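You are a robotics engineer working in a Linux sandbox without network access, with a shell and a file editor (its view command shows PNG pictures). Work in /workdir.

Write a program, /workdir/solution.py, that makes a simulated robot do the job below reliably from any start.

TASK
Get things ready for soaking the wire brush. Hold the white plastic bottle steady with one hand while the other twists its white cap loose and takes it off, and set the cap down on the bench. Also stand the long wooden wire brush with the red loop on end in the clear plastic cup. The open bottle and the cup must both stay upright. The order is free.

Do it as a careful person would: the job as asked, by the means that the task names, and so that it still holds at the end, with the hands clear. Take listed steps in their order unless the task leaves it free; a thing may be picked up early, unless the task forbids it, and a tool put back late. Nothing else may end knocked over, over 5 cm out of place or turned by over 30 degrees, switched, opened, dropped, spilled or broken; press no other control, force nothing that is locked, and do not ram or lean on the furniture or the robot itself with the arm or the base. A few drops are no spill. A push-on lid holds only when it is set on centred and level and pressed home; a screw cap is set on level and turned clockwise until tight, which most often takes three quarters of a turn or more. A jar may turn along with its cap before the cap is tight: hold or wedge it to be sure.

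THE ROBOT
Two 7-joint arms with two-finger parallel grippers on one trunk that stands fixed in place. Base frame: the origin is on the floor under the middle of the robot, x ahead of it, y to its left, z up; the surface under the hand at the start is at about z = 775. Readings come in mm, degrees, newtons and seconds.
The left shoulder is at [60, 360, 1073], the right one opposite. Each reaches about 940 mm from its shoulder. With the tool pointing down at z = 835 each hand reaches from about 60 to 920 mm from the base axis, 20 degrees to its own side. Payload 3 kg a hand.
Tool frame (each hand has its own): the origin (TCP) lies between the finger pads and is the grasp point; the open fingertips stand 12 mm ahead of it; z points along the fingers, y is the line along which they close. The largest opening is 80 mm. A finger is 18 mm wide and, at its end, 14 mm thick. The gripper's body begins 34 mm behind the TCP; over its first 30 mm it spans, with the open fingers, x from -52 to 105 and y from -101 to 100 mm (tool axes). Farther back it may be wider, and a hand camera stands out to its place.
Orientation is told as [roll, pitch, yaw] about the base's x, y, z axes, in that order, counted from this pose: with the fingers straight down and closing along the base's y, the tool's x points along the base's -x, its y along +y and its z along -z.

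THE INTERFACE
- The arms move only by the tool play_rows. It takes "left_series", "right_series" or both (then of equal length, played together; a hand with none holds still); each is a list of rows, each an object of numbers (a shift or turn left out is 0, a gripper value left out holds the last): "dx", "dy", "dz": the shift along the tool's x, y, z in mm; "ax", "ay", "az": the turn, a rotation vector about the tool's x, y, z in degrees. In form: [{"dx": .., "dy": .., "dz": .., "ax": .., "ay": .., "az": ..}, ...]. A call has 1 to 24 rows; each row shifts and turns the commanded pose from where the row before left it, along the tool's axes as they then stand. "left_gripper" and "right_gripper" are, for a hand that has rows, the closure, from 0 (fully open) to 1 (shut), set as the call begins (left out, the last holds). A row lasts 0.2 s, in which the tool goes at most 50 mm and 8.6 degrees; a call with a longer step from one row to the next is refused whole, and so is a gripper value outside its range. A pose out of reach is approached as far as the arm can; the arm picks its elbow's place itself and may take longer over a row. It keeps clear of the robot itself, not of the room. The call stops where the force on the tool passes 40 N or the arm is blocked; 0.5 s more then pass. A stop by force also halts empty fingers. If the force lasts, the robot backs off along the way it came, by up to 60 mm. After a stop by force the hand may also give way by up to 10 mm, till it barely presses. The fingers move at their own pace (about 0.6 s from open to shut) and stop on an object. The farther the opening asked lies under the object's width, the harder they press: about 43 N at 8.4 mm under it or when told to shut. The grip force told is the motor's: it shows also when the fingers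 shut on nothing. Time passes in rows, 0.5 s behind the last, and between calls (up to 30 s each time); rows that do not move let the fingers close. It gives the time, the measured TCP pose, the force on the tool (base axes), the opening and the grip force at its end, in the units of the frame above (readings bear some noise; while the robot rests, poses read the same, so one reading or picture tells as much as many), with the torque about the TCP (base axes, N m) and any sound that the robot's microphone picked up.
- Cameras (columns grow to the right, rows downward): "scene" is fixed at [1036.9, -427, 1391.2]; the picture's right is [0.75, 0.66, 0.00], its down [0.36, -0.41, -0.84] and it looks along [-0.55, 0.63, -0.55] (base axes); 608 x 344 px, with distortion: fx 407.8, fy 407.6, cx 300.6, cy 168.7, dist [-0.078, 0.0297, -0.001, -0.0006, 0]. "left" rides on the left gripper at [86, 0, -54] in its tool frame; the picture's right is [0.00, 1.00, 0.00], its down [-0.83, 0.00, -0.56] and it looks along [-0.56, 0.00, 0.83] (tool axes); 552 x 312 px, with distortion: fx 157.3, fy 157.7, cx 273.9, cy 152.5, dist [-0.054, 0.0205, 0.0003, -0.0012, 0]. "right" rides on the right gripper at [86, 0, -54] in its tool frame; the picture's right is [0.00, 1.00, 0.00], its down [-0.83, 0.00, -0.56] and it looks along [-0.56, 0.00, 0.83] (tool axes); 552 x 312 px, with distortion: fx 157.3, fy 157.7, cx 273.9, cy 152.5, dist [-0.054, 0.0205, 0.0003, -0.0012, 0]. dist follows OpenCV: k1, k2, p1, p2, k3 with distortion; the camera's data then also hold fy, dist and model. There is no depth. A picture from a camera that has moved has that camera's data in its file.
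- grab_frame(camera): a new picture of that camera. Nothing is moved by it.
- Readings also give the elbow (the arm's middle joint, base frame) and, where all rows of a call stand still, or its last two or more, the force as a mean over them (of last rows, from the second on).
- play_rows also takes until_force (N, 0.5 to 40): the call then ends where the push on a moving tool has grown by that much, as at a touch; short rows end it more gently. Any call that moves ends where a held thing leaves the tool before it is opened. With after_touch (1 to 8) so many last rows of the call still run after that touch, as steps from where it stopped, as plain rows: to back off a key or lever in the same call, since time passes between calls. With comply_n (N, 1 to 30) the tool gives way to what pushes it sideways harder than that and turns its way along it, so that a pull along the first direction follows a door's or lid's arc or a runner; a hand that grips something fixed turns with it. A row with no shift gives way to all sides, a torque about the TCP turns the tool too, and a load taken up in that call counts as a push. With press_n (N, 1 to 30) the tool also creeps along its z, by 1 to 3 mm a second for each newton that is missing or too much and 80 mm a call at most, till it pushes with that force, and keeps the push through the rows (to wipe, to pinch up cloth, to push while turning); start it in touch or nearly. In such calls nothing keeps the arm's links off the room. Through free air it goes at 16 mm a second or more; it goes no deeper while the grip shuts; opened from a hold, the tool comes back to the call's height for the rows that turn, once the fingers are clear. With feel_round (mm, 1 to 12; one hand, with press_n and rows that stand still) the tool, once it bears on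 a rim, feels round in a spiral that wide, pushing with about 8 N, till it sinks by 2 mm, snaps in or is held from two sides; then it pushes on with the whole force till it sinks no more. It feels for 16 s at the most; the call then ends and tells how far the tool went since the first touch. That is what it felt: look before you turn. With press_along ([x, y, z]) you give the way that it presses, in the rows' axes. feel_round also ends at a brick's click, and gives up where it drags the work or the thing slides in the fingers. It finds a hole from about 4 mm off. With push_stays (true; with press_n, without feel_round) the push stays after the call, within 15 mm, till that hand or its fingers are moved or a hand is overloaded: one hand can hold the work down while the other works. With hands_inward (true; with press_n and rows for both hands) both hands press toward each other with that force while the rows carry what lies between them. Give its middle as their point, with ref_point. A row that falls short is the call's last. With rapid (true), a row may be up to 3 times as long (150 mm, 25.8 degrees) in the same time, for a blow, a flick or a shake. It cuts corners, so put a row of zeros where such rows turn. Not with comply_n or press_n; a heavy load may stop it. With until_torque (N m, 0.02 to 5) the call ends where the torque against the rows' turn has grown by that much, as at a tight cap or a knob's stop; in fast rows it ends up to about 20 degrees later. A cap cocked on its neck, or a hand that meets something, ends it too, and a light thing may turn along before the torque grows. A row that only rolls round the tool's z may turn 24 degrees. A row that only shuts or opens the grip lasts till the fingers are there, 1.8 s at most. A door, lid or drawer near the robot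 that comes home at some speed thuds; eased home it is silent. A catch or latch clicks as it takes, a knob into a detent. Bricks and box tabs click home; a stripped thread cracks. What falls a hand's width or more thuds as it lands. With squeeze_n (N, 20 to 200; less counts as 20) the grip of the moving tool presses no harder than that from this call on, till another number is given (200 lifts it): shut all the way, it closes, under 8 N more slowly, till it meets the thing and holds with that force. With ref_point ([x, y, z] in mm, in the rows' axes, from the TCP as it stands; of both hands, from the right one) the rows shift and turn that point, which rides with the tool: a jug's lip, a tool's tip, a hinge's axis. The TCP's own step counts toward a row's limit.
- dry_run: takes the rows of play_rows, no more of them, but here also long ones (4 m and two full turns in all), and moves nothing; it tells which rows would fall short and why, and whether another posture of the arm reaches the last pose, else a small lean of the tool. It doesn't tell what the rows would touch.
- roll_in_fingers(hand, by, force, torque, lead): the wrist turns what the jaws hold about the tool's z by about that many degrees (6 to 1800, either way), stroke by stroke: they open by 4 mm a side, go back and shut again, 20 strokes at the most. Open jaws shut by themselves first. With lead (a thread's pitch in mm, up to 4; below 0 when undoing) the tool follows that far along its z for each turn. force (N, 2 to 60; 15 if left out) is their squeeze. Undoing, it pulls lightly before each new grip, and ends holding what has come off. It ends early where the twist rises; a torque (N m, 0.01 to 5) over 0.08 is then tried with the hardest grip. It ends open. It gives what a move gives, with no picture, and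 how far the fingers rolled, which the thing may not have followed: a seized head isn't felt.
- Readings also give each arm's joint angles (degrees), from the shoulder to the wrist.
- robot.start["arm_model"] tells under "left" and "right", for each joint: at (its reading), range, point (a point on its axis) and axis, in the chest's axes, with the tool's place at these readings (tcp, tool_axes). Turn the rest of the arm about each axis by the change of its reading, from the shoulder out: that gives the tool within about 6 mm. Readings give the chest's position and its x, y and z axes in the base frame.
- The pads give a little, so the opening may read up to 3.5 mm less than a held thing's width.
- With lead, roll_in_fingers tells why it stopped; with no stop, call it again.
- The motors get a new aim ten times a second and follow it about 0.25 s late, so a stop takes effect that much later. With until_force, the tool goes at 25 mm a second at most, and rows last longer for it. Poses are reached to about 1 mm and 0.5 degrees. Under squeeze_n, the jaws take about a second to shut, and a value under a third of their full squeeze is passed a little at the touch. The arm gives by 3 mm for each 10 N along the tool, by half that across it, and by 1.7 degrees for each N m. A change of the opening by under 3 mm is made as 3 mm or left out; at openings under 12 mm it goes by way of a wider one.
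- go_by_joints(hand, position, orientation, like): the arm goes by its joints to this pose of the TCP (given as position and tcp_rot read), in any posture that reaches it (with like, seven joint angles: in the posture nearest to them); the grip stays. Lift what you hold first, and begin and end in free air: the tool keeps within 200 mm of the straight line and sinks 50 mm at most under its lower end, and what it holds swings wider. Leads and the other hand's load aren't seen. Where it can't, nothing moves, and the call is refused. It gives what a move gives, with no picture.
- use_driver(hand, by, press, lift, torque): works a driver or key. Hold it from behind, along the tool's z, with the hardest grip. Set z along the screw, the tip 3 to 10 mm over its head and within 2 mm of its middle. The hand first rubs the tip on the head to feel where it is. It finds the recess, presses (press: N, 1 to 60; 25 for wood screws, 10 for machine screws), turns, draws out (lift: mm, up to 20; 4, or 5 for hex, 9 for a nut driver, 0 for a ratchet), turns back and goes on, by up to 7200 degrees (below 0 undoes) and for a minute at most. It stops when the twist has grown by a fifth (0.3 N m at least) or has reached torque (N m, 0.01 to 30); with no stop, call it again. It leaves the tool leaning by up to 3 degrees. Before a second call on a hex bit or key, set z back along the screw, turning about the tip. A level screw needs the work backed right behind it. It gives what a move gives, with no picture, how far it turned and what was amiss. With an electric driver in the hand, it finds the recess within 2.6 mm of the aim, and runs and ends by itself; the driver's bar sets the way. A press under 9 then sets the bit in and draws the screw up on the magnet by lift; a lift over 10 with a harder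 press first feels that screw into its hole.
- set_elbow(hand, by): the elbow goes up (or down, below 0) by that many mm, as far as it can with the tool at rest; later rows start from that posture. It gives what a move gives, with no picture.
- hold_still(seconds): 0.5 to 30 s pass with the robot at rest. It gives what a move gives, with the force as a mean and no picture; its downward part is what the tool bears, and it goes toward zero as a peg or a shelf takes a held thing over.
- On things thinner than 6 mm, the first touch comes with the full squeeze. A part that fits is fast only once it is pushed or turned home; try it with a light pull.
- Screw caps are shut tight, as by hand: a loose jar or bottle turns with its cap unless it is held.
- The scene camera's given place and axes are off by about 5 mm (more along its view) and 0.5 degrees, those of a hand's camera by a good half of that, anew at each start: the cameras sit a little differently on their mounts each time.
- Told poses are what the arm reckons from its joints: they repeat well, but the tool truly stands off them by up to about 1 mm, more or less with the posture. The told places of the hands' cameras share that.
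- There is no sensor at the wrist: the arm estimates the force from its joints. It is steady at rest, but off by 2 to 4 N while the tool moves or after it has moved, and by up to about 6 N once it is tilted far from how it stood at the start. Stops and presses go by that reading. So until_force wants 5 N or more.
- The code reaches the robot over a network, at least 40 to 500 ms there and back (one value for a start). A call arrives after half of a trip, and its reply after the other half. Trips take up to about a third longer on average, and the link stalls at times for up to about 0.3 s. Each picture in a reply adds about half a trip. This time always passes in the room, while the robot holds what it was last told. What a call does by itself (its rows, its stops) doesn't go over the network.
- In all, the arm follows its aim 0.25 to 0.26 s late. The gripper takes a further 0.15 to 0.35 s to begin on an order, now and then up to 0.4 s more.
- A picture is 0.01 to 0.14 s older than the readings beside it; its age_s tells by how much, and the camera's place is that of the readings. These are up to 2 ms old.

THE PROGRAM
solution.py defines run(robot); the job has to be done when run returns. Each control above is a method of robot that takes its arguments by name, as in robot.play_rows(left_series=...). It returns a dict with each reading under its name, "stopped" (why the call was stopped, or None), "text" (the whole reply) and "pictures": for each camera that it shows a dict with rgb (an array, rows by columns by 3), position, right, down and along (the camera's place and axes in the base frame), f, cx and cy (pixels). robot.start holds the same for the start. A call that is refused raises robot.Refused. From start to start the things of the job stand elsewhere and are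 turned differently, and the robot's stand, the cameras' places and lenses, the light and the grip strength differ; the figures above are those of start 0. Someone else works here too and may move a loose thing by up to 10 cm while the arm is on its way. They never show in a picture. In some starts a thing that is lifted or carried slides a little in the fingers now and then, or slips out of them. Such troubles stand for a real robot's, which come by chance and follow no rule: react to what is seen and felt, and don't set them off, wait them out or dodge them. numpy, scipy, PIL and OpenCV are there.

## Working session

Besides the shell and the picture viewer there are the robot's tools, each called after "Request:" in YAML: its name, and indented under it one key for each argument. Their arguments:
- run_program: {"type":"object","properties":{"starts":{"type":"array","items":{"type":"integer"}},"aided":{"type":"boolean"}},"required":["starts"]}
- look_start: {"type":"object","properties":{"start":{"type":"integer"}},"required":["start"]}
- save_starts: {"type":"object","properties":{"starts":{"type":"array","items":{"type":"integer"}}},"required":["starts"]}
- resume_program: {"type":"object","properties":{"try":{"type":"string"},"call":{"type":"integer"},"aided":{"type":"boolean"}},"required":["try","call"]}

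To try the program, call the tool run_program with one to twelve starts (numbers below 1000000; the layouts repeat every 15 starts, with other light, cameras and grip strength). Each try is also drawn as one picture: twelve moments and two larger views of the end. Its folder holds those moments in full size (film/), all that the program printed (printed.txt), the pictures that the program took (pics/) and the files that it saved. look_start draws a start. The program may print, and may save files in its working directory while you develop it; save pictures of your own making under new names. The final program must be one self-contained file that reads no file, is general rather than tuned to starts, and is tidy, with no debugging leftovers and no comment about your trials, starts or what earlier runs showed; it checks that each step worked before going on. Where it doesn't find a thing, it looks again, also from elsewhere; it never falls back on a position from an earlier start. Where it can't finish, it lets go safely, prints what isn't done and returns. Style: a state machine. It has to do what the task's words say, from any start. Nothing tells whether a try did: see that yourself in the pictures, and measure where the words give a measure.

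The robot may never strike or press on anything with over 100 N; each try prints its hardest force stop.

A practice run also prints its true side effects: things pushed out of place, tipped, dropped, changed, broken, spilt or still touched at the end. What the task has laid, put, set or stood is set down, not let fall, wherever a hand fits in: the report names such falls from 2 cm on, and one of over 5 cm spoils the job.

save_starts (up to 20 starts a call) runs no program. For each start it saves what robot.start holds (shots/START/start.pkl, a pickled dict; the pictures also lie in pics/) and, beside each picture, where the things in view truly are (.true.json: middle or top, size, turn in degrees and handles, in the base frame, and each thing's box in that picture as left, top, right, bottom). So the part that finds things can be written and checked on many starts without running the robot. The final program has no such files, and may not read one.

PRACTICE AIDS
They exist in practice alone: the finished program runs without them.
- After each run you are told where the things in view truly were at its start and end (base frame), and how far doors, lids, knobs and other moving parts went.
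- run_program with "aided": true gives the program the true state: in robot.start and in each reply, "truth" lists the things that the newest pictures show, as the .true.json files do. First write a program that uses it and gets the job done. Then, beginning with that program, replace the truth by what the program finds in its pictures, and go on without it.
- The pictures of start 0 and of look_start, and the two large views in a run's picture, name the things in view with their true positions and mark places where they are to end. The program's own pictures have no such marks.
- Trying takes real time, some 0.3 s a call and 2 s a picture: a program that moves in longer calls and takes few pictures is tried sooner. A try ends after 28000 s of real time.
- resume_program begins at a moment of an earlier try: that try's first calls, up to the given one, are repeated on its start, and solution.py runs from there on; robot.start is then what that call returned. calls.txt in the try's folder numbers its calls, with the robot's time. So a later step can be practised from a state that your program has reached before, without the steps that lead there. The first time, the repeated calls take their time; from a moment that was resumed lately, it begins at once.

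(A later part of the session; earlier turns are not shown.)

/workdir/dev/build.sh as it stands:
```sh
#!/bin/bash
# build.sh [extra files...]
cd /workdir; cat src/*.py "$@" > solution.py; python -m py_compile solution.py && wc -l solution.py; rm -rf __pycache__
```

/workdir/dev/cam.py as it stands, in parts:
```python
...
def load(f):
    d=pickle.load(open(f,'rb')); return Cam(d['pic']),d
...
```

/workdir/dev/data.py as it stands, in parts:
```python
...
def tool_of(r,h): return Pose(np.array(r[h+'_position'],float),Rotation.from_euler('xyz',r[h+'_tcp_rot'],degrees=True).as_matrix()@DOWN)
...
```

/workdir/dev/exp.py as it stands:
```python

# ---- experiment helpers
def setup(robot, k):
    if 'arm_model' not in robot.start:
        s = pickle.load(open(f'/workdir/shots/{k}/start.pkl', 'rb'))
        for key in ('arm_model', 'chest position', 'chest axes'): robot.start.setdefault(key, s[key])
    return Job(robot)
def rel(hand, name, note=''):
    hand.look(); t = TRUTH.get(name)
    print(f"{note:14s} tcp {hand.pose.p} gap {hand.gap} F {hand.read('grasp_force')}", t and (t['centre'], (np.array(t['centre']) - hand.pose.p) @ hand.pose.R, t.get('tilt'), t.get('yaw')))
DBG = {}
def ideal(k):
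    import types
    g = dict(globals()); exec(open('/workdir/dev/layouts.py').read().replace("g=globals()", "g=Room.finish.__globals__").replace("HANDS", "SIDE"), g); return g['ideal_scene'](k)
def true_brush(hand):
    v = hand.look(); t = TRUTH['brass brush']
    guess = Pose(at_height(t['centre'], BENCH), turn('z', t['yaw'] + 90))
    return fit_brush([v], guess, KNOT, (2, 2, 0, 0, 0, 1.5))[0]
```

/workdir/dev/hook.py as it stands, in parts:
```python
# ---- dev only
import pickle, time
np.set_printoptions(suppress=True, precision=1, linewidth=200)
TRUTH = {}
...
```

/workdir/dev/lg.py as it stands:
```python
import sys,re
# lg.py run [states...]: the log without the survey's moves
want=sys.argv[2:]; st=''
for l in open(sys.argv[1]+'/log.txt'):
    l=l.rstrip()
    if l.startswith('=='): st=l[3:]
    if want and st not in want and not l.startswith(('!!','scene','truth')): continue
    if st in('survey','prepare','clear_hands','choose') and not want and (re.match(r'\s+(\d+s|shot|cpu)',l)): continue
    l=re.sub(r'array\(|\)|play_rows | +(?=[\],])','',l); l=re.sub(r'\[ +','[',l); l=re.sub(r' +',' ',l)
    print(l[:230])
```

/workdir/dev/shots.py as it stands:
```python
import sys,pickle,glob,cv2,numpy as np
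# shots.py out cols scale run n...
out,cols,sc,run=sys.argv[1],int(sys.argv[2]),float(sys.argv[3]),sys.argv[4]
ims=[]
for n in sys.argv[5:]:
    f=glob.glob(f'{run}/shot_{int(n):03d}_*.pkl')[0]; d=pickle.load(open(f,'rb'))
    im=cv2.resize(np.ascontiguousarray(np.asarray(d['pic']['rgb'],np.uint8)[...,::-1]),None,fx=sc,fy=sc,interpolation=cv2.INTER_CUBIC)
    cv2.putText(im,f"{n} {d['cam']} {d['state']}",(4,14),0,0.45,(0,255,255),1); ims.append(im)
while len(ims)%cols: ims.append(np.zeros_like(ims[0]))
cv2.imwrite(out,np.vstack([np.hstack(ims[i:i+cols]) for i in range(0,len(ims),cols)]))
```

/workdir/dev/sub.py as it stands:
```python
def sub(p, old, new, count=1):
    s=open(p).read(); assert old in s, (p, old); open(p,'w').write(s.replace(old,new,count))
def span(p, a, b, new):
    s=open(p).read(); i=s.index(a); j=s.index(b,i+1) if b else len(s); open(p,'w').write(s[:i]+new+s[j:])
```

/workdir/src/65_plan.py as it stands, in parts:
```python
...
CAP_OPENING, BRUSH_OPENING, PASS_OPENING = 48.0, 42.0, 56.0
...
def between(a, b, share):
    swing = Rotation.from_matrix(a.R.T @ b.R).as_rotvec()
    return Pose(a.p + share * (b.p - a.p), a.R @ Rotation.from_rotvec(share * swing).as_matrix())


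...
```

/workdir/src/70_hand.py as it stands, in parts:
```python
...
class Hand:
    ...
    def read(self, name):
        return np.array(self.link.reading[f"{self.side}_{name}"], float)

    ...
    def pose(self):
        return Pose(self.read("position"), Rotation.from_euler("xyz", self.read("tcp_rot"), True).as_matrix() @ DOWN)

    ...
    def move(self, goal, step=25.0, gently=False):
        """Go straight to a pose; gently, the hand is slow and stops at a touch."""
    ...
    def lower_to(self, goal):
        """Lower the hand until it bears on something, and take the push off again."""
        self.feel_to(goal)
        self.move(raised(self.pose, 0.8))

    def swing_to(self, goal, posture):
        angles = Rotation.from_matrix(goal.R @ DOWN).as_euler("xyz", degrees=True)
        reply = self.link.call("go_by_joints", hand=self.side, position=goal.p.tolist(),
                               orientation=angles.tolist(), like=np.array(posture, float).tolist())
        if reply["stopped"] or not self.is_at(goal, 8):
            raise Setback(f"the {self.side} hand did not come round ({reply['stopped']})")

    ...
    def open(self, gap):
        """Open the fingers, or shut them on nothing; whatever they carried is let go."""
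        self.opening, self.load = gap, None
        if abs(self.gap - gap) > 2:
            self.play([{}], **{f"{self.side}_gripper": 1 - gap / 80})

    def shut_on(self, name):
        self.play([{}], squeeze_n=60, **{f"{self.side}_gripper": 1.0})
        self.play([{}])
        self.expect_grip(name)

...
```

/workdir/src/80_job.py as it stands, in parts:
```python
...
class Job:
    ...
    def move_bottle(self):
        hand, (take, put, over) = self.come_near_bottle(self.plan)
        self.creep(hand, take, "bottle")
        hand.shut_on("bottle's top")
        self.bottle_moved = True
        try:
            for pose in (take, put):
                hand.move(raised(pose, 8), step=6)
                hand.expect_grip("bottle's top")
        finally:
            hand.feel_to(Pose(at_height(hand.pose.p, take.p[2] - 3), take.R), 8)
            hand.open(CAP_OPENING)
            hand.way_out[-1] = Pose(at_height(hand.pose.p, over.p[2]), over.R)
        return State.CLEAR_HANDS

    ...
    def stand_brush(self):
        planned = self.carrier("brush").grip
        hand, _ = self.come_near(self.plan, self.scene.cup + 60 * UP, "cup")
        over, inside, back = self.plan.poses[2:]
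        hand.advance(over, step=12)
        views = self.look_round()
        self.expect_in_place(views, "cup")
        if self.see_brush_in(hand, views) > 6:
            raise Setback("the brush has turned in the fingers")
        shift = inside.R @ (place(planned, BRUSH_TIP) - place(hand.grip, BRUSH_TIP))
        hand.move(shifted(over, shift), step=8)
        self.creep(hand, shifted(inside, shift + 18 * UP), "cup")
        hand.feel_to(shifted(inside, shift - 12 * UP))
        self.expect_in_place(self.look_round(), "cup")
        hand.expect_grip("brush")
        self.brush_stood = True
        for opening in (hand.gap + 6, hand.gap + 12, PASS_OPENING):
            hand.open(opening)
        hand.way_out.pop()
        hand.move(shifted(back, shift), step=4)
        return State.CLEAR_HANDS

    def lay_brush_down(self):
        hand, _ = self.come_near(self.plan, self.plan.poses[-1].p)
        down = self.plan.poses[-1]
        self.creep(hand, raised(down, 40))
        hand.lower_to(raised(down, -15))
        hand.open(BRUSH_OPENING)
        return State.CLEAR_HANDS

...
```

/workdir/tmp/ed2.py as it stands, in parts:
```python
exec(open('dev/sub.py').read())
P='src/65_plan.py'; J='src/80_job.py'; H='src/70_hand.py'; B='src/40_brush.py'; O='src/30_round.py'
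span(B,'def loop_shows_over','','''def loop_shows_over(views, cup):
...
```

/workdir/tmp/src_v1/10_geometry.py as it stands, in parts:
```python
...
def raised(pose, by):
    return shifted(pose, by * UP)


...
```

```bash
cd /workdir && cat > tmp/ed3.py <<'EOF'
exec(open('dev/sub.py').read())
J='src/80_job.py'; H='src/70_hand.py'
sub(H,'''    def shut_on(''','''    def let_go(self, gap):
        """Open in stages, so that a thing that was set down settles instead of following a finger."""
        for stage in (self.gap + 4, self.gap + 10, gap):
            self.open(stage)

    def shut_on(''')
sub(J,'''            hand.open(CAP_OPENING)
            hand.way_out[-1]''','''            hand.let_go(CAP_OPENING)
            hand.way_out[-1]''')
sub(J,'''        hand.open(CAP_OPENING)
        self.cap_set_down = True''','''        hand.let_go(CAP_OPENING)
        self.cap_set_down = True''')
sub(J,'''        for opening in (hand.gap + 6, hand.gap + 12, PASS_OPENING):
            hand.open(opening)
''','''        hand.let_go(PASS_OPENING)
''')
sub(J,'''        hand.lower_to(raised(down, -15))
        hand.open(BRUSH_OPENING)''','''        hand.lower_to(raised(down, -15))
        hand.let_go(BRUSH_OPENING)''')
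sub('dev/hook.py',"import pickle, time\n","import pickle, time, warnings\nwarnings.simplefilter('ignore')\n")
EOF
python tmp/ed3.py; dev/build.sh dev/hook.py
```

```text
1731 solution.py
```

Request:
run_program:
  starts: [10,11,12,13,14]
  aided: true

```text
start 10: the program ran to its end; ended at 589 s after 312 calls; force stops 0; side effects: none; picture: runs/026_start10/film.png
truly, at the start (base frame, mm): isopropyl bottle middle [603.0, -7.0, 854.0], turned -111.0 degrees; brass brush middle [753.0, 4.0, 786.0], turned 0.0 degrees; rinse cup middle [837.0, -40.0, 830.0], turned -109.0 degrees; isopropyl bottle cap middle [603.0, -7.0, 928.0], turned -111.0 degrees; filament dryer lid middle [620.0, -340.0, 888.0], turned to -0.0 degrees (shut 0.0, open 100.0); grey filament spool middle [522.0, 214.0, 808.0], turned -10.0 degrees; filament dryer plug middle [440.0, -240.0, 830.0], turned -6.0 degrees; silver filament spool middle [530.0, 416.0, 808.0], turned -57.0 degrees; red filament spool middle [723.0, 226.0, 808.0], turned -12.0 degrees; filament dryer middle [635.0, -340.0, 808.0], turned 90.0 degrees
truly, at the end (base frame, mm): isopropyl bottle middle [573.0, -25.0, 854.0], turned -111.0 degrees; brass brush middle [817.0, -50.0, 880.0], turned -87.0 degrees; rinse cup middle [837.0, -40.0, 830.0], turned -109.0 degrees; filament dryer lid middle [620.0, -340.0, 888.0], turned to -0.0 degrees (shut 0.0, open 100.0); silver filament spool middle [530.0, 416.0, 808.0], turned -57.0 degrees; filament dryer cord middle [440.0, -387.0, 790.0]; empty spool middle [550.0, -634.0, 836.0], turned 10.0 degrees; white filament spool middle [525.0, 617.0, 808.0], turned -92.0 degrees; filament dryer plug middle [440.0, -240.0, 830.0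], turned -6.0 degrees; winder take up turntable middle [550.0, -634.0, 800.0], turned to -0.0 degrees (shut 0.0, open 360.0)
truly, parts that move: filament dryer lid turns from 0 (shut) to 100 (open) degrees: -0 at the start, -0 to -0 on the way, -0 at the end; winder take up turntable turns from 0 (shut) to 360 (open) degrees: -0 at the start, -0 to -0 on the way, -0 at the end; flush cutters handle turns from 0 (shut) to 19 (open) degrees: -0 at the start, -0 to -0 on the way, -0 at the end; flush cutters handle turns from 0 (shut) to 19 (open) degrees: -0 at the start, -0 to -0 on the way, -0 at the end; filament dryer start button slides from 0 (shut) to 4 (open) mm: -0 at the start, -0 to -0 on the way, -0 at the end; filament dryer heat dial turns from 0 (shut) to 120 (open) degrees: 0 at the start, 0 to 0 on the way, 0 at the end; flush cutters handle turns from 0 (shut) to 19 (open) degrees: -0 at the start, -0 to -0 on the way, -0 at the end; filament dryer power switch turns from 0 (shut) to 44 (open) degrees: -0 at the start, -0 to -0 on the way, -0 at the end
move_bottle hold_bottle unscrew set_cap_down take_brush pass_brush stand_brush Done.

start 11: the program ran to its end; ended at 533 s after 286 calls; force stops 0; side effects: none; picture: runs/026_start11/film.png
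truly, at the start (base frame, mm): isopropyl bottle middle [581.0, -125.0, 854.0], turned 171.0 degrees; brass brush middle [595.0, 54.0, 786.0], turned 92.0 degrees; rinse cup middle [715.0, -54.0, 830.0], turned 136.0 degrees; isopropyl bottle cap middle [581.0, -125.0, 928.0], turned 171.0 degrees; filament dryer lid middle [670.0, -340.0, 888.0], turned to -0.0 degrees (shut 0.0, open 100.0); filament dryer plug middle [490.0, -240.0, 830.0], turned -6.0 degrees; grey filament spool middle [572.0, 214.0, 808.0], turned -10.0 degrees; red filament spool middle [773.0, 226.0, 808.0], turned -12.0 degrees; filament dryer middle [685.0, -340.0, 808.0], turned 90.0 degrees; filament dryer cord middle [490.0, -387.0, 790.0]; silver filament spool middle [580.0, 416.0, 808.0], turned -57.0 degrees; orange filament spool middle [783.0, 427.0, 808.0], turned -71.0 degrees
truly, at the end (base frame, mm): isopropyl bottle middle [579.0, -128.0, 854.0], turned 168.0 degrees; brass brush middle [702.0, -83.0, 880.0], turned 168.0 degrees; rinse cup middle [715.0, -54.0, 830.0], turned 136.0 degrees; filament dryer cord middle [490.0, -387.0, 790.0]; silver filament spool middle [580.0, 416.0, 808.0], turned -57.0 degrees; filament dryer lid middle [670.0, -340.0, 888.0], turned to -0.0 degrees (shut 0.0, open 100.0); empty spool middle [600.0, -634.0, 836.0], turned 10.0 degrees; white filament spool middle [575.0, 617.0, 808.0], turned -92.0 degrees; filament dryer plug middle [490.0, -240.0, 830.0], turned -6.0 degrees
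truly, parts that move: filament dryer lid turns from 0 (shut) to 100 (open) degrees: -0 at the start, -0 to -0 on the way, -0 at the end; flush cutters handle turns from 0 (shut) to 19 (open) degrees: -0 at the start, -0 to -0 on the way, -0 at the end; flush cutters handle turns from 0 (shut) to 19 (open) degrees: -0 at the start, -0 to -0 on the way, -0 at the end; flush cutters handle turns from 0 (shut) to 19 (open) degrees: -0 at the start, -0 to -0 on the way, -0 at the end; filament dryer start button slides from 0 (shut) to 4 (open) mm: -0 at the start, -0 to -0 on the way, -0 at the end; filament dryer heat dial turns from 0 (shut) to 120 (open) degrees: 0 at the start, 0 to 0 on the way, 0 at the end; filament dryer power switch turns from 0 (shut) to 44 (open) degrees: -0 at the start, -0 to -0 on the way, -0 at the end
hold_bottle unscrew set_cap_down push_brush take_brush pass_brush stand_brush Done.

start 12: the program ran to its end; ended at 312 s after 171 calls; force stops 0; side effects: none; picture: runs/026_start12/film.png
truly, at the start (base frame, mm): isopropyl bottle middle [523.0, 19.0, 854.0], turned 51.0 degrees; brass brush middle [846.0, -54.0, 786.0], turned 80.0 degrees; rinse cup middle [642.0, 40.0, 830.0], turned 63.0 degrees; filament dryer lid middle [620.0, -290.0, 888.0], turned to -0.0 degrees (shut 0.0, open 100.0); grey filament spool middle [522.0, 264.0, 808.0], turned -10.0 degrees; isopropyl bottle cap middle [523.0, 19.0, 928.0], turned 51.0 degrees; silver filament spool middle [530.0, 466.0, 808.0], turned -57.0 degrees; filament dryer plug middle [440.0, -190.0, 830.0], turned -6.0 degrees; red filament spool middle [723.0, 276.0, 808.0], turned -12.0 degrees; filament dryer middle [635.0, -290.0, 808.0], turned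 90.0 degrees; filament dryer cord middle [440.0, -337.0, 790.0]; filament dryer heat dial middle [773.0, -325.0, 824.0], turned to 0.0 degrees (shut 0.0, open 120.0); filament dryer start button middle [768.0, -192.0, 819.0], slid to -0.0 (shut 0.0, open 4.0); filament dryer power switch middle [780.0, -384.0, 822.0], turned to -0.0 degrees (shut 0.0, open 44.0); orange filament spool middle [733.0, 477.0, 808.0], turned -71.0 degrees; empty spool middle [550.0, -584.0, 836.0], turned 10.0 degrees
truly, at the end (base frame, mm): isopropyl bottle middle [522.0, 19.0, 854.0], turned 51.0 degrees; brass brush middle [756.0, -89.0, 786.0], turned 82.0 degrees; rinse cup middle [642.0, 40.0, 830.0], turned 63.0 degrees; empty spool middle [550.0, -584.0, 836.0], turned 10.0 degrees; silver filament spool middle [530.0, 466.0, 808.0], turned -57.0 degrees; filament dryer lid middle [620.0, -290.0, 888.0], turned to -0.0 degrees (shut 0.0, open 100.0); filament dryer cord middle [440.0, -337.0, 790.0]; winder take up turntable middle [550.0, -584.0, 800.0], turned to -0.0 degrees (shut 0.0, open 360.0); white filament spool middle [525.0, 667.0, 808.0], turned -92.0 degrees; grey filament spool middle [522.0, 264.0, 808.0], turned -10.0 degrees
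truly, parts that move: filament dryer lid turns from 0 (shut) to 100 (open) degrees: -0 at the start, -0 to -0 on the way, -0 at the end; filament dryer heat dial turns from 0 (shut) to 120 (open) degrees: 0 at the start, 0 to 0 on the way, 0 at the end; filament dryer start button slides from 0 (shut) to 4 (open) mm: -0 at the start, -0 to -0 on the way, -0 at the end; filament dryer power switch turns from 0 (shut) to 44 (open) degrees: -0 at the start, -0 to -0 on the way, -0 at the end; winder take up turntable turns from 0 (shut) to 360 (open) degrees: -0 at the start, -0 to -0 on the way, -0 at the end; flush cutters handle turns from 0 (shut) to 19 (open) degrees: -0 at the start, -0 to -0 on the way, -0 at the end; flush cutters handle turns from 0 (shut) to 19 (open) degrees: -0 at the start, -0 to -0 on the way, -0 at the end
push_brush PUSH_BRUSH: the brush isn't seen where it was
hold_bottle unscrew set_cap_down Not done: the brush is not in the cup

start 13: the program ran to its end; ended at 601 s after 337 calls; force stops 0; side effects: brass brush on the floor; picture: runs/026_start13/film.png
truly, at the start (base frame, mm): isopropyl bottle middle [595.0, 76.0, 854.0], turned 10.0 degrees; brass brush middle [803.0, 54.0, 786.0], turned 0.0 degrees; rinse cup middle [707.0, -27.0, 830.0], turned -29.0 degrees; isopropyl bottle cap middle [595.0, 76.0, 928.0], turned 10.0 degrees; filament dryer lid middle [670.0, -290.0, 888.0], turned to -0.0 degrees (shut 0.0, open 100.0); grey filament spool middle [572.0, 264.0, 808.0], turned -10.0 degrees; filament dryer plug middle [490.0, -190.0, 830.0], turned -6.0 degrees; filament dryer middle [685.0, -290.0, 808.0], turned 90.0 degrees; silver filament spool middle [580.0, 466.0, 808.0], turned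 -57.0 degrees; filament dryer start button middle [818.0, -192.0, 819.0], slid to -0.0 (shut 0.0, open 4.0); filament dryer cord middle [490.0, -337.0, 790.0]; filament dryer heat dial middle [823.0, -325.0, 824.0], turned to 0.0 degrees (shut 0.0, open 120.0); red filament spool middle [773.0, 276.0, 808.0], turned -12.0 degrees
truly, at the end (base frame, mm): isopropyl bottle middle [562.0, 75.0, 854.0], turned 10.0 degrees; rinse cup middle [691.0, 43.0, 830.0], turned -31.0 degrees; empty spool middle [600.0, -584.0, 836.0], turned 10.0 degrees; silver filament spool middle [580.0, 466.0, 808.0], turned -57.0 degrees; filament dryer cord middle [490.0, -337.0, 790.0]; filament dryer lid middle [670.0, -290.0, 888.0], turned to -0.0 degrees (shut 0.0, open 100.0); winder take up turntable middle [600.0, -584.0, 800.0], turned to -0.0 degrees (shut 0.0, open 360.0)
truly, parts that move: filament dryer lid turns from 0 (shut) to 100 (open) degrees: -0 at the start, -0 to -0 on the way, -0 at the end; filament dryer start button slides from 0 (shut) to 4 (open) mm: -0 at the start, -0 to -0 on the way, -0 at the end; filament dryer heat dial turns from 0 (shut) to 120 (open) degrees: 0 at the start, 0 to 0 on the way, 0 at the end; winder take up turntable turns from 0 (shut) to 360 (open) degrees: -0 at the start, -0 to -0 on the way, -0 at the end; flush cutters handle turns from 0 (shut) to 19 (open) degrees: -0 at the start, -0 to -0 on the way, -0 at the end; flush cutters handle turns from 0 (shut) to 19 (open) degrees: -0 at the start, -0 to -0 on the way, -0 at the end; flush cutters handle turns from 0 (shut) to 19 (open) degrees: -0 at the start, -0 to -0 on the way, -0 at the end; filament dryer power switch turns from 0 (shut) to 44 (open) degrees: -0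 at the start, -0 to -0 on the way, -0 at the end
move_bottle hold_bottle unscrew set_cap_down SET_CAP_DOWN: the bottle is 15 mm from where it was
set_cap_down SET_CAP_DOWN: the left fingers are 0 mm apart, so they don't hold the cap
take_brush TAKE_BRUSH: the cup is 71 mm from where it was
take_brush stand_brush STAND_BRUSH: the right hand did not come round (stopped (right hand): the held thing left the tool; the commanded pose is now the measured one)
Not done: the brush is not in the cup

start 14: the program ran to its end; ended at 467 s after 262 calls; force stops 0; side effects: none; picture: runs/026_start14/film.png
truly, at the start (base frame, mm): isopropyl bottle middle [411.0, 81.0, 854.0], turned -62.0 degrees; brass brush middle [845.0, -1.0, 786.0], turned -71.0 degrees; rinse cup middle [470.0, -91.0, 830.0], turned -2.0 degrees; filament dryer lid middle [570.0, -290.0, 888.0], turned to -0.0 degrees (shut 0.0, open 100.0); filament dryer start button middle [718.0, -192.0, 819.0], slid to -0.0 (shut 0.0, open 4.0); filament dryer middle [585.0, -290.0, 808.0], turned 90.0 degrees; filament dryer heat dial middle [723.0, -325.0, 824.0], turned to 0.0 degrees (shut 0.0, open 120.0); red filament spool middle [673.0, 276.0, 808.0], turned -12.0 degrees; spent desiccant canister middle [790.0, -150.0, 801.0], turned 70.0 degrees; grey filament spool middle [472.0, 264.0, 808.0], turned -10.0 degrees; orange filament spool middle [683.0, 477.0, 808.0], turned -71.0 degrees; filament dryer power switch middle [730.0, -384.0, 822.0], turned to -0.0 degrees (shut 0.0, open 44.0); silver filament spool middle [480.0, 466.0, 808.0], turned -57.0 degrees; filament dryer plug middle [390.0, -190.0, 830.0], turned -6.0 degrees; spent desiccant canister middle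 [840.0, -150.0, 801.0], turned 70.0 degrees; isopropyl bottle cap middle [411.0, 81.0, 928.0], turned -62.0 degrees
truly, at the end (base frame, mm): isopropyl bottle middle [410.0, 81.0, 854.0], turned -65.0 degrees; brass brush middle [450.0, -88.0, 877.0], turned -103.0 degrees; rinse cup middle [470.0, -91.0, 830.0], turned -2.0 degrees; empty spool middle [500.0, -584.0, 836.0], turned 10.0 degrees; silver filament spool middle [480.0, 466.0, 808.0], turned -57.0 degrees; filament dryer lid middle [570.0, -290.0, 888.0], turned to -0.0 degrees (shut 0.0, open 100.0); winder take up turntable middle [500.0, -584.0, 800.0], turned to -0.0 degrees (shut 0.0, open 360.0); filament dryer cord middle [390.0, -337.0, 790.0]; white filament spool middle [475.0, 667.0, 808.0], turned -92.0 degrees; grey filament spool middle [472.0, 264.0, 808.0], turned -10.0 degrees
truly, parts that move: filament dryer lid turns from 0 (shut) to 100 (open) degrees: -0 at the start, -0 to -0 on the way, -0 at the end; filament dryer start button slides from 0 (shut) to 4 (open) mm: -0 at the start, -0 to -0 on the way, -0 at the end; filament dryer heat dial turns from 0 (shut) to 120 (open) degrees: 0 at the start, 0 to 0 on the way, 0 at the end; filament dryer power switch turns from 0 (shut) to 44 (open) degrees: -0 at the start, -0 to -0 on the way, -0 at the end; winder take up turntable turns from 0 (shut) to 360 (open) degrees: -0 at the start, -0 to -0 on the way, -0 at the end; flush cutters handle turns from 0 (shut) to 19 (open) degrees: -0 at the start, -0 to -0 on the way, -0 at the end; flush cutters handle turns from 0 (shut) to 19 (open) degrees: -0 at the start, -0 to -0 on the way, -0 at the end; flush cutters handle turns from 0 (shut) to 19 (open) degrees: -0 at the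 start, -0 to -0 on the way, -0 at the end
hold_bottle unscrew set_cap_down push_brush PUSH_BRUSH: the brush isn't seen where it was
take_brush stand_brush Done.
```

```bash
cd /workdir && python dev/lg.py runs/026_start13 unscrew set_cap_down take_brush stand_brush clear_hands | grep -v -E '^ (shot|cpu)' | cut -c1-170 | awk '/== set_cap_down/{f=1} f' | head -130
```

```text
== set_cap_down
 228s left [719.8 79.1 973.] F=[1.6 0.4 0.7] gap=32.6
 230s left [719.8 79.3 944.2] F=[0.6 -0.7 1.8] gap=32.6 G
 round bottle [560.4 86.3] 0.46 [0.46]
!! the bottle is 15 mm from where it was
== clear_hands
 232s left [719.6 79.5 972.7] F=[2.4 -0.3 0.4] gap=32.6
 237s left [559.9 70.1 973.4] F=[0.6 0.1 1.8] gap=32.5
 238s left [558.5 70.9 972.2] F=[1.9 0.6 1.3] gap=32.5
 243s left [558.4 71. 979.5] F=[2.9 0.1 2.2] gap=32.5
 244s left [558.9 71. 980.3] F=[0.6 -0.3 2.1] gap=32.5
 245s left [558.1 72.2 978.7] F=[2.5 -1.8 1.] gap=32.5
 249s left [558.7 67.9 1099.] F=[2.3 0.8 2.] gap=32.5
 253s go_by_joints left [400. 480.1 1180.3] F=[1.6 -2. 2.5] gap=32.4
 254s right [555.4 62. 868.5] F=[0.3 2.8 -0.8] gap=80.0 L11=26
 256s right [542.2 34.5 868.7] F=[-0.1 0.8 -1.4] gap=80.0 L11=22
 258s right [521. -10.5 922.1] F=[-0.1 1.5 -1.1] gap=80.0
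 262s right [522.8 -11. 1100.6] F=[-3. 2.1 -1.7] gap=80.0
 264s right [520.5 -11.5 1099.6] F=[0. 0.8 -1.2] gap=80.0
 267s go_by_joints right [400.6 -480.2 1180.1] F=[-1.8 -1.4 -0.3] gap=80.0
scene [560.5 73. 775.] [705.5 -29.8 775.] None ([797.7, 52.6, 775.], 90 False
truth [562.0, 75.0, 854.0] [707.0, -27.0, 830.0] [395.0, 480.0, 1175.0] [803.0, 54.0, 786.0]
== set_cap_down
 307s left [474.3 135.1 1180.7] F=[1.6 -0.7 1.5] gap=32.2
 311s left [520.8 -80.3 1181.3] F=[2.2 0.1 1.5] gap=32.2
 312s left [519.8 -80. 1180.4] F=[1.6 -0.1 3.1] gap=32.2
 315s left [520.7 -80.1 974.6] F=[1. 0.7 2.7] gap=32.2
 round bottle [564.2 83.] 0.30 [0.19, 0.36]
 round cup [705.2 -32.2] 0.40 [0.2, 0.6]
 317s left [519.2 -80. 945.3] F=[2.5 -1.1 3.1] gap=32.2 G
 round bottle [562. 70.8] 0.30 [0.02, 0.33]
 round cup [702.8 -30.8] 0.40 [0.24, 0.59]
 320s left [520.5 -79.7 917.2] F=[1.6 -0.9 2.7] gap=32.2 G
 round bottle [563.5 69.] 0.21 [0.0, 0.21]
 round cup [719.8 -24.2] 0.40 [0.26, 0.51]
 322s left [519.7 -80.1 886.4] F=[2.2 0.3 2.9] gap=32.2 G
 round bottle [559. 32.] 0.16 [0.0, 0.17]
 round cup [714. -24.] 0.42 [0.19, 0.57]
 325s left [519.7 -80.2 857.9] F=[1.8 0.4 2.1] gap=32.2 G
 round bottle [448.5 -47.8] 0.19 [0.0, 0.2]
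 round cup [704. -33.5] 0.53 [0.07, 0.6]
 327s left [520.5 -79.4 828.2] F=[0.8 -0.7 3.7] gap=32.2 G
 round bottle [448.2 -47.8] 0.18 [0.0, 0.18]
 round cup [705.5 -32.5] 0.58 [0.03, 0.6]
 330s left [520.3 -80.8 798.8] F=[2.9 -1.2 1.2] gap=32.2 G
 round bottle [446. -61.] 0.16 [0.0, 0.16]
 round cup [705.8 -31.8] 0.60 [0.0, 0.6]
 333s left [519.6 -80.4 788.4] F=[2.2 -0.2 2.8] gap=32.2 G stopped in row 10 (left hand: the force on the tool changed
 334s left [519.6 -80.6 789.5] F=[1.5 -1. 1.7] gap=32.2
 335s left [519.6 -80.6 789.4] F=[1.5 -1. 1.6] gap=36.1
 337s left [519.6 -80.6 789.5] F=[1.5 -1. 1.7] gap=42.2
 338s left [519.6 -80.6 789.4] F=[1.5 -1. 1.7] gap=48.2
 339s left [519.8 -79.9 806.9] F=[1.6 0.3 0.5] gap=48.2 G
 q [18.8 40.8 26.2 106.1 -27. 39.3 0.6]
 341s left [519.7 -79.9 806.7] F=[1.5 0.3 0.5] gap=0.0
 342s left [519.7 -79.9 806.8] F=[1.6 0.4 0.5] gap=0.0
!! the left fingers are 0 mm apart, so they don't hold the cap
== clear_hands
 343s left [519.9 -79.2 806.6] F=[3.1 -1.2 -0.7] gap=47.6
 348s left [519.3 -77.6 1041.9] F=[2.4 -0.7 1.6] gap=47.6
 352s left [519. -78. 1179.1] F=[1.3 -1.2 2.1] gap=47.6
 353s left [519.7 -79.6 1180.2] F=[1. -1.5 2.] gap=47.6
 358s left [397.9 479.8 1181.4] F=[1.4 -0.9 3.1] gap=47.6
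 360s left [399.9 479.6 1180.] F=[3. -0.4 3.6] gap=47.6
scene [558.8 69.2 775.] [704.8 -30.8 775.] [513.2 -80. 775.] ([796.3, 48.7, 775.], 89 False
truth [562.0, 75.0, 854.0] [707.0, -27.0, 830.0] [517.0, -75.0, 783.0] [803.0, 54.0, 786.0]
== take_brush
 route left merit 19 [[682.8, 98.3, 1180.], [793.4, 51.8, 889.3], [793.4, 51.8, 789.3]] yaw 89 q [39.6 75.3 -39.1 49.2 50.5 65.6 93.3]
 393s left [400. 479.9 1179.3] F=[1.8 -0.5 0.5] gap=41.6
 397s go_by_joints left [682.9 97.7 1179.8] F=[1.3 1.2 2.] gap=41.6
 401s right [622.5 -214.8 1088.9] F=[-1.5 1.1 -0.4] gap=80.0
 402s right [623.6 -216. 1089.9] F=[-1.6 0.7 0.1] gap=80.0
 405s left [763.7 64.9 968.6] F=[0.1 -0.4 1.6] gap=41.6
 round bottle [561.2 73.] 0.37 [0.29, 0.43]
 round cup [709. -30.8] 0.51 [0.34, 0.58]
 408s left [773.6 59.3 942.3] F=[-0.2 -0.8 4.] gap=41.6 G
 round bottle [561.2 73.5] 0.43 [0.29, 0.43]
 round cup [708. -30.5] 0.54 [0.38, 0.58]
 410s left [783.4 56.3 916.6] F=[2.9 -1.2 2.9] gap=41.6 G
 round bottle [561.2 74.] 0.43 [0.14, 0.44]
 round cup [688. 37.8] 0.55 [0.31, 0.7]
!! the cup is 71 mm from where it was
== clear_hands
 416s left [699.7 91.5 1134.4] F=[0.8 -0.4 1.6] gap=41.6
 418s left [682.2 99.2 1179.6] F=[2.5 -0.6 2.1] gap=41.6
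 422s go_by_joints left [399.8 480.2 1179.8] F=[2.9 -2.1 1.2] gap=41.6
 426s right [400.4 -480.7 1180.2] F=[-1.6 0.3 -0.6] gap=80.0
scene [558.2 69. 775.] [689. 38.2 775.] [512.5 -80.8 775.] ([796.9, 49.3, 775.], 88 False
truth [562.0, 75.0, 854.0] [691.0, 43.0, 830.0] [517.0, -75.0, 783.0] [803.0, 54.0, 786.0]
== take_brush
 route right merit 13 [[717.9, -56.9, 1180.], [799.6, -19.3, 891.], [799.6, -19.3, 791.]] yaw -88 q [34.5 75.7 -32.6 47.1 66.3 64.9 82.6]
 457s right [399.9 -480. 1180.2] F=[-1. 0.4 -1.6] gap=42.0
 460s go_by_joints right [717.4 -56.7 1180.3] F=[-0.6 1.4 -1.] gap=42.0
 465s left [702.9 183.3 1089.5] F=[1.7 -0.2 1.2] gap=79.6
 466s left [703.4 184.9 1089.9] F=[1. -1.3 2.4] gap=79.6
 469s right [778. -29.5 970.1] F=[-2.1 0.5 -0.5] gap=42.0
 round bottle [555.5 76.] 0.30 [0.35, 0.3]
 round cup [686.8 41.] 0.36 [0.36, 0.43]
 472s right [784.2 -26.6 943.8] F=[-1.8 1.8 -0.2] gap=42.0 G
 round bottle [553.2 69.] 0.28 [0.39, 0.21]
 round cup [687. 40.8] 0.36 [0.36, 0.35]
 474s right [792.6 -22.5 917.2] F=[-2.7 -0.8 -2.2] gap=42.0 G
 round bottle [553.5 68.8] 0.36 [0.4, 0.06]
 round cup [688. 40.5] 0.37 [0.37, 0.36]
 476s right [799.4 -18.4 891.4] F=[-1.9 2.3 0.1] gap=42.0 G
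 round bottle [553.5 68.8] 0.38 [0.4, 0.01]
 round cup [688.8 40.5] 0.34 [0.37, 0.36]
 fit_brush [800.4 55.4 775.] score 0.73 centre [800.4 55.4 786.] truth [803.0, 54.0, 786.0] turn [0. 0. 1.1] tipshift [1.5 6.1 0.]
 479s right [801.2 -17.2 866.3] F=[-1.3 2.1 0.1] gap=42.0 G
 round bottle [553.2 68.8] 0.39 [0.4, 0.0]
 round cup [681. 37.2] 0.35 [0.37, 0.26]
 482s right [802.4 -14.9 841.2] F=[-1.3 2.2 0.6] gap=42.0 G
 round bottle [553.5 68.8] 0.39 [0.39, 0.0]
 round cup [682. 36.5] 0.38 [0.38, 0.13]
 484s right [804.9 -13.4 816.] F=[-1.5 0.2 0.3] gap=42.0 L9=37 G
 round bottle [553.5 68.8] 0.39 [0.4, 0.0]
 round cup [682.5 36.8] 0.39 [0.39, 0.03]
 fit_brush [800.9 54.8 775.] score 0.86 centre [800.9 54.8 786.] truth [803.0, 54.0, 786.0] turn [0. 0. 0.1] tipshift [0.3 -0.5 0.]
 486s right [804.8 -13.4 810.6] F=[-2.5 2.7 -0.5] gap=42.0 L9=31 G
 489s right [805.2 -14.1 791.2] F=[-0.7 2.8 0.6] gap=42.0 L9=14 G
 fit_brush [801. 54.7 775.] score 0.88 centre [801. 54.7 786.] truth [803.0, 54.0, 786.0] turn [0. 0. 0.2] tipshift [-0.3 -0.2 0.]
 q [33.6 80.6 -37.3 39.1 70.3 68.3 84.2]
 491s right [805.2 -14. 791.4] F=[-0.7 2.9 0.6] gap=26.3 L9=14
 492s right [805.2 -14. 791.4] F=[-0.6 3. 0.6] gap=26.3 L9=14
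 495s right [799.7 -18.2 891.3] F=[-0.9 1. -0.8] gap=25.9
 fit_brush [793.6 49.9 872.2] score 0.91 centre [793.9 50.3 883.2] truth [795.0, 50.0, 881.0] turn [0.9 2.1 1.6] tipshift [-5.7 -0.4 -6.7]
 500s left [400.3 481.2 1179.3] F=[1.2 -0.3 1.5] gap=79.6
 505s right [736.5 -47.3 1114.9] F=[-0.2 0.8 -0.3] gap=25.9
 508s right [717.1 -56.4 1180.4] F=[-1.4 0.5 -2.6] gap=25.9
== stand_brush
```

```bash
cd /workdir && python dev/lg.py runs/026_start12 | grep -E '==|!!|scene|truth \[6|^truth|route' | cut -c1-200; grep -A1 '== choose' runs/026_start12/log.txt | grep cpu
```

```text
== prepare
== survey
scene [521.2 18.2 775.] [638.8 38.8 775.] None ([841.8, -55.8, 775.], 169 False
truth [523.0, 19.0, 854.0] [642.0, 40.0, 830.0] [523.0, 19.0, 928.0] [846.0, -54.0, 786.0]
== choose
== push_brush
 route right merit 35 [[718.5, -84.9, 1100.], [760., -67.6, 891.4], [760., -67.6, 791.4], [763.9, -30.3, 791.4]] yaw -83 q [36.4 64.9 -21.8 61.5 35.4 56.9 90.2]
!! the brush isn't seen where it was
== clear_hands
== survey
scene [521.2 18.2 775.] [638.8 38.8 775.] None ([751.6, -91.5, 775.], 171 False
truth [523.0, 19.0, 854.0] [642.0, 40.0, 830.0] [523.0, 19.0, 928.0] [756.0, -89.0, 786.0]
== choose
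== hold_bottle
 route left merit 19 [[470.8, 90.3, 1100.], [470.8, 90.3, 923.], [499.5, 49.4, 868.], [516.7, 24.8, 868.]] yaw -55 q [18.6 20.1 12. 137.6 149.9 47.9 -172.]
== unscrew
 route right merit 27 [[521.2, 18.2, 1100.], [521.2, 18.2, 979.], [521.2, 18.2, 934.], [521.2, 18.2, 934.]] yaw 160 q [80.7 24.2 -43.7 115.5 22.1 48.7 -135.4]
== choose
== set_cap_down
== clear_hands
== survey
scene [520. 17.5 775.] [638.8 38.5 775.] [738.8 -1. 775.] ([751.9, -91.6, 775.], 171 False
truth [522.0, 19.0, 854.0] [642.0, 40.0, 830.0] [740.0, 0.0, 783.0] [756.0, -89.0, 786.0]
== choose
== finish
   cpu 59.7
   cpu 2.7
   cpu 2.2
   cpu 5.2
```

View /workdir/runs/026_start12/film.png

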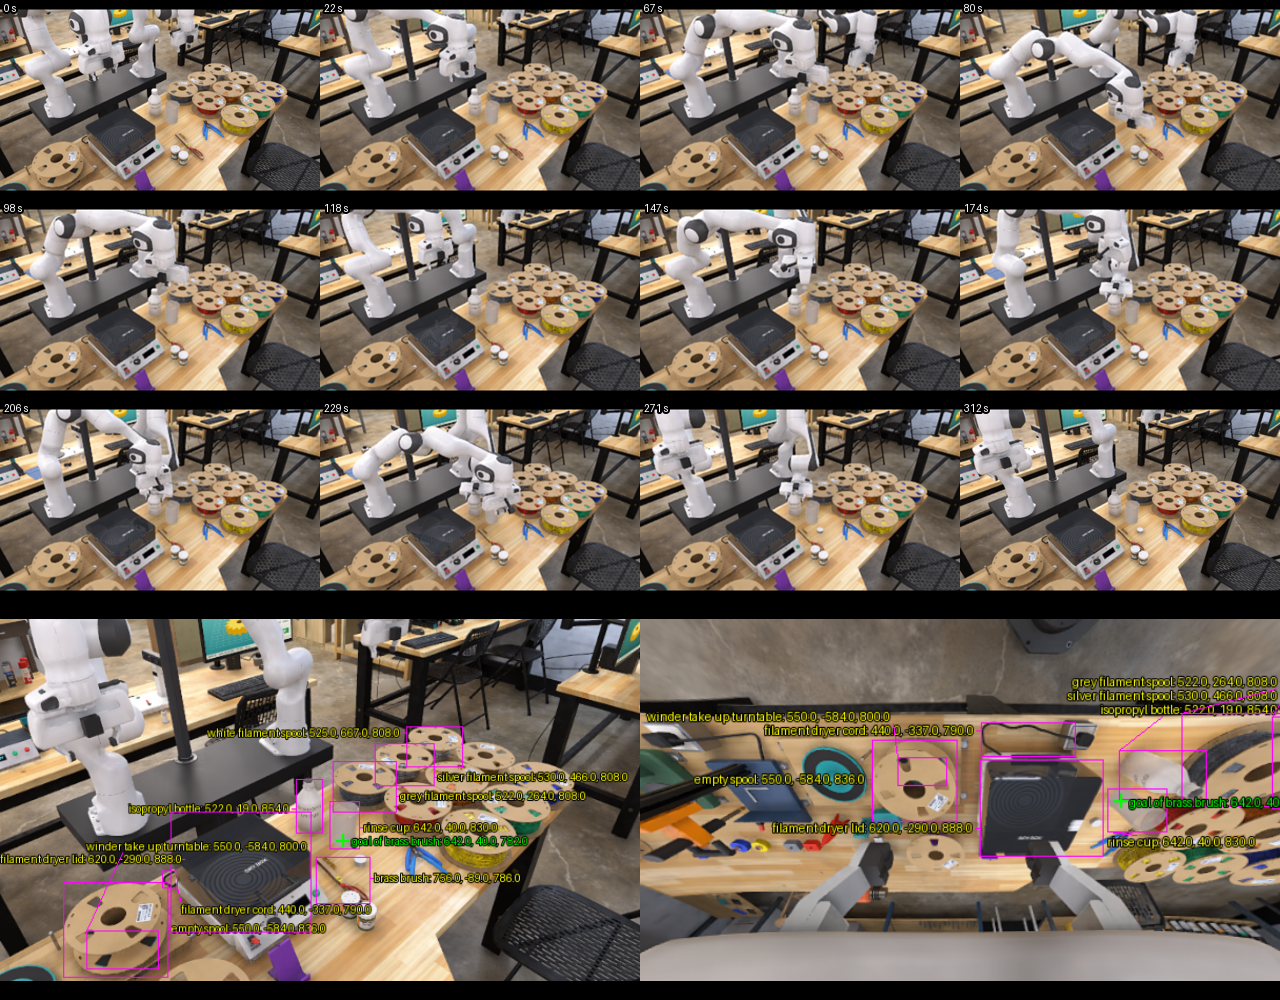

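```bash
cd /workdir && cat > dev/inhand.py <<'EOF'
exec(open('/workdir/dev/data.py').read())
run,name=sys.argv[1],{'cap':'isopropyl bottle cap','brush':'brass brush'}[sys.argv[2]]
for f in sorted(glob.glob(run+'/shot_*.pkl')):
    d=pickle.load(open(f,'rb')); t=d['truth'].get(name); h=d['cam']; T=tool_of(d['read'],h); gap=d['read'][h+'_finger_gap']
    if t and 5<gap<36 and np.linalg.norm(T.p-t['centre'])<110:
        print(f[-17:-4],d['state'],d['read']['clock'],h,gap,(t['centre']-T.p)@T.R,t.get('tilt'),d['read'][h+'_grasp_force'])
EOF
python dev/inhand.py runs/026_start13 cap; python dev/inhand.py runs/026_start13 brush; python dev/lg.py runs/026_start13 stand_brush clear_hands | awk '/== stand_brush/{f=1} f' | cut -c1-230 | head; python dev/lg.py runs/026_start13 unscrew | cut -c1-100 | tail -22;  for r in 022_start3 022_start7 026_start14 026_start10; do echo $r; python dev/inhand.py runs/$r brush | awk 'NR%3==1'; done
```

```text
shot_043_left set_cap_down 229.8 left 32.6 [ 4.2 -0.   5.2] 0 45.1
shot_050_left set_cap_down 314.7 left 32.2 [ 4.9 -0.3  5.6] 0 45.3
shot_052_left set_cap_down 317.3 left 32.2 [4.6 0.1 5.3] 0 45.1
shot_054_left set_cap_down 319.8 left 32.2 [5.3 0.2 5.2] 0 45.0
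shot_056_left set_cap_down 322.4 left 32.2 [ 4.9 -0.3  5.4] 0 45.1
shot_058_left set_cap_down 324.9 left 32.2 [ 5.  -0.2  4.8] 1 44.7
shot_060_left set_cap_down 327.4 left 32.2 [5.1 0.  5.2] 0 45.4
shot_062_left set_cap_down 330.0 left 32.2 [5.3 0.4 5.8] 0 45.3
hot_099_right take_brush 494.9 right 25.9 [55.4 -1.4 41.3] 4 45.0
== stand_brush
 route right merit 48 [[688.1, -13.9, 1180.], [701.3, -6.6, 1125.], [680.9, 62.2, 1080.], [680.9, 62.2, 950.], [693.1, 20.9, 991.8]] yaw 109 q [40.7 41. -27.2 80.2 67. 75.9 -116.4]
 510s go_by_joints right [572.7 -402. 1196.7] F=[-2.6 0.9 0.5] gap=0.0 stopped (right hand: the held thing left the tool; the comm
!! the right hand did not come round (stopped (right hand: the held thing left the tool; the commanded pose is now the measured one
 cpu 0.0
== clear_hands
 512s right [576.8 -399.7 1194.5] F=[-1.7 0.1 0.8] gap=41.6
 514s go_by_joints right [399.4 -480.7 1180.7] F=[0.3 0.5 -0.6] gap=41.6
 cpu 0.0
scene [559.5 70.8 775.] None [513.5 -79.8 775.] None False
 208s left [560.2 71.2 935.3] F=[4. -0.2 0.4] gap=32.8
 210s left [561. 71. 935.5] F=[-0.5 -0.3 0.2] gap=47.8
 213s left [558.1 71.7 935.9] F=[-0.1 -0.7 1.7] gap=47.8
 q [82.8 25.1 -55.3 119.4 27.6 49.6 -138.6]
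 215s left [557.9 72.4 936.] F=[0.8 0.8 1.7] gap=32.6
 216s left [557.9 72.4 936.1] F=[0.7 0.8 1.7] gap=32.6
 219s left [559. 71.1 937.4] F=[8.3 0.2 1.3] gap=32.6
 222s left [557.8 71.9 954.4] F=[1.5 0.8 1.] gap=32.6 G
 223s left [559.1 71.2 972.5] F=[0.5 0.7 1.3] gap=32.6
 cpu 0.1
!! the bottle is 15 mm from where it was
scene [560.5 73. 775.] [705.5 -29.8 775.] None ([797.7, 52.6, 775.], 90 False
truth [562.0, 75.0, 854.0] [707.0, -27.0, 830.0] [395.0, 480.0, 1175.0] [803.0, 54.0, 786.0]
!! the left fingers are 0 mm apart, so they don't hold the cap
scene [558.8 69.2 775.] [704.8 -30.8 775.] [513.2 -80. 775.] ([796.3, 48.7, 775.], 89 False
truth [562.0, 75.0, 854.0] [707.0, -27.0, 830.0] [517.0, -75.0, 783.0] [803.0, 54.0, 786.0]
!! the cup is 71 mm from where it was
scene [558.2 69. 775.] [689. 38.2 775.] [512.5 -80.8 775.] ([796.9, 49.3, 775.], 88 False
truth [562.0, 75.0, 854.0] [691.0, 43.0, 830.0] [517.0, -75.0, 783.0] [803.0, 54.0, 786.0]
!! the right hand did not come round (stopped (right hand: the held thing left the tool; the command
scene [559.5 70.8 775.] None [513.5 -79.8 775.] None False
truth [562.0, 75.0, 854.0] [691.0, 43.0, 830.0] [517.0, -75.0, 783.0] [-563.0, -11.0, 11.0]
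022_start3
hot_110_right take_brush 489.9 right 25.9 [65.2 -1.8 20.8] 0 35.0
hot_122_right stand_brush 546.2 right 25.9 [65.3 -0.5 20.7] 79 34.9
hot_134_right stand_brush 599.2 right 25.9 [64.9 -0.9 21.7] 74 35.0
hot_140_right stand_brush 608.4 right 25.9 [64.6 -0.9 21.8] 74 35.2
hot_146_right stand_brush 617.1 right 25.9 [63.9 -1.2 20.8] 73 34.8
022_start7
shot_076_left take_brush 341.8 left 26.0 [66.7 -1.9 21.3] 1 43.2
shot_081_left stand_brush 370.2 left 26.0 [68.2 -2.6 21.5] 76 43.1
shot_087_left stand_brush 378.4 left 26.0 [67.8 -2.6 21.8] 76 42.8
026_start14
hot_078_right take_brush 370.6 right 26.4 [65.5 -3.7 20.3] 1 33.9
hot_084_right stand_brush 400.8 right 26.4 [65.7 -2.8 19.3] 74 34.0
hot_090_right stand_brush 410.0 right 26.4 [65.6 -3.3 20.2] 75 34.1
026_start10
shot_084_left pass_brush 472.1 left 14.6 [35.9 -3.2 18.2] 6 34.3
hot_091_right stand_brush 524.2 right 26.4 [ 5.6 -4.6 69.5] 77 34.1
hot_097_right stand_brush 534.1 right 26.4 [ 5.1 -4.7 70.2] 77 34.0
```

```bash
cd /workdir && python dev/shots.py tmp/a0.png 2 2.5 runs/026_start13 98 99; python - <<'EOF'
import cv2
a=cv2.imread('/workdir/tmp/a0.png'); h,w=a.shape[:2]; print(a.shape)
import subprocess
subprocess.run('python dev/shots.py tmp/a1.png 1 2.5 runs/026_start14 78; python dev/shots.py tmp/a2.png 1 2.5 runs/022_start7 76',shell=True)
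b=cv2.imread('tmp/a1.png'); c=cv2.imread('tmp/a2.png'); W=w//2
import numpy as np
cv2.imwrite('tmp/a.png',np.hstack([x[250:740,500:880] for x in (a[:,:W],a[:,W:],b,c)]))
EOF
awk '$2>488 && $2<516' runs/026_start13/calls.txt; ls runs/026_start13/film
```

```text
(780, 2760, 3)
278 489.2 s play_rows
279 489.4 s grab_frame
280 489.6 s grab_frame
281 491.1 s play_rows
282 491.9 s play_rows
283 494.9 s play_rows
284 495.1 s grab_frame
285 499.8 s play_rows
286 505.2 s play_rows
287 507.5 s play_rows
288 510.4 s go_by_joints
289 511.8 s play_rows
290 513.9 s go_by_joints
00_0s.png
01_28s.png
02_83s.png
03_102s.png
04_132s.png
05_167s.png
06_210s.png
07_267s.png
08_343s.png
09_408s.png
10_507s.png
11_601s.png
```

View /workdir/tmp/a.png

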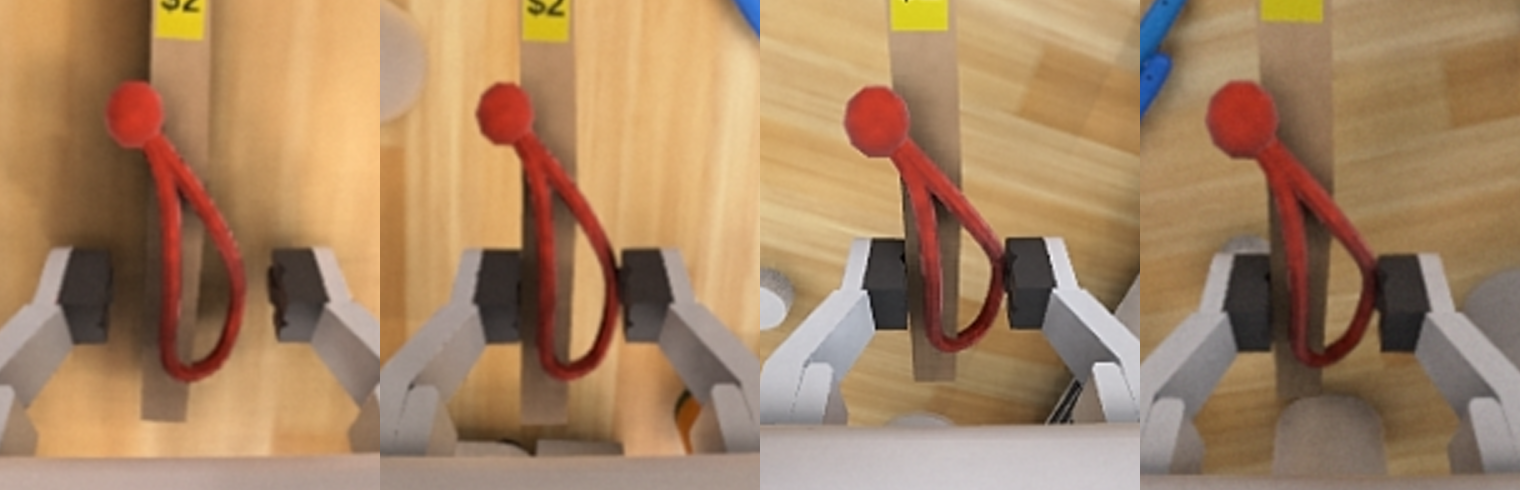

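```bash
cd /workdir && cat > tmp/e1.py <<'EOF'
def run(robot):
    job = setup(robot, 13); hand = job.hands['right']; N = 'brass brush'
    rel(hand, N, 'gate'); start = hand.pose; q0 = hand.posture
    try:
        for s in (0.25, 0.5, 0.75, 1):
            hand.move(between(start, hand.rest, s)); rel(hand, N, f'rows {s}')
        for i in range(2):
            t = hand.link.reading['clock']; hand.swing_to(start, q0); print(hand.link.reading['clock'] - t); rel(hand, N, 'swung')
            hand.swing_to(hand.rest, hand.REST_POSTURE); rel(hand, N, 'swung')
    except Setback as e: print(e, hand.pose.p)
EOF
dev/build.sh dev/hook.py dev/exp.py tmp/e1.py
```

```text
1759 solution.py
```

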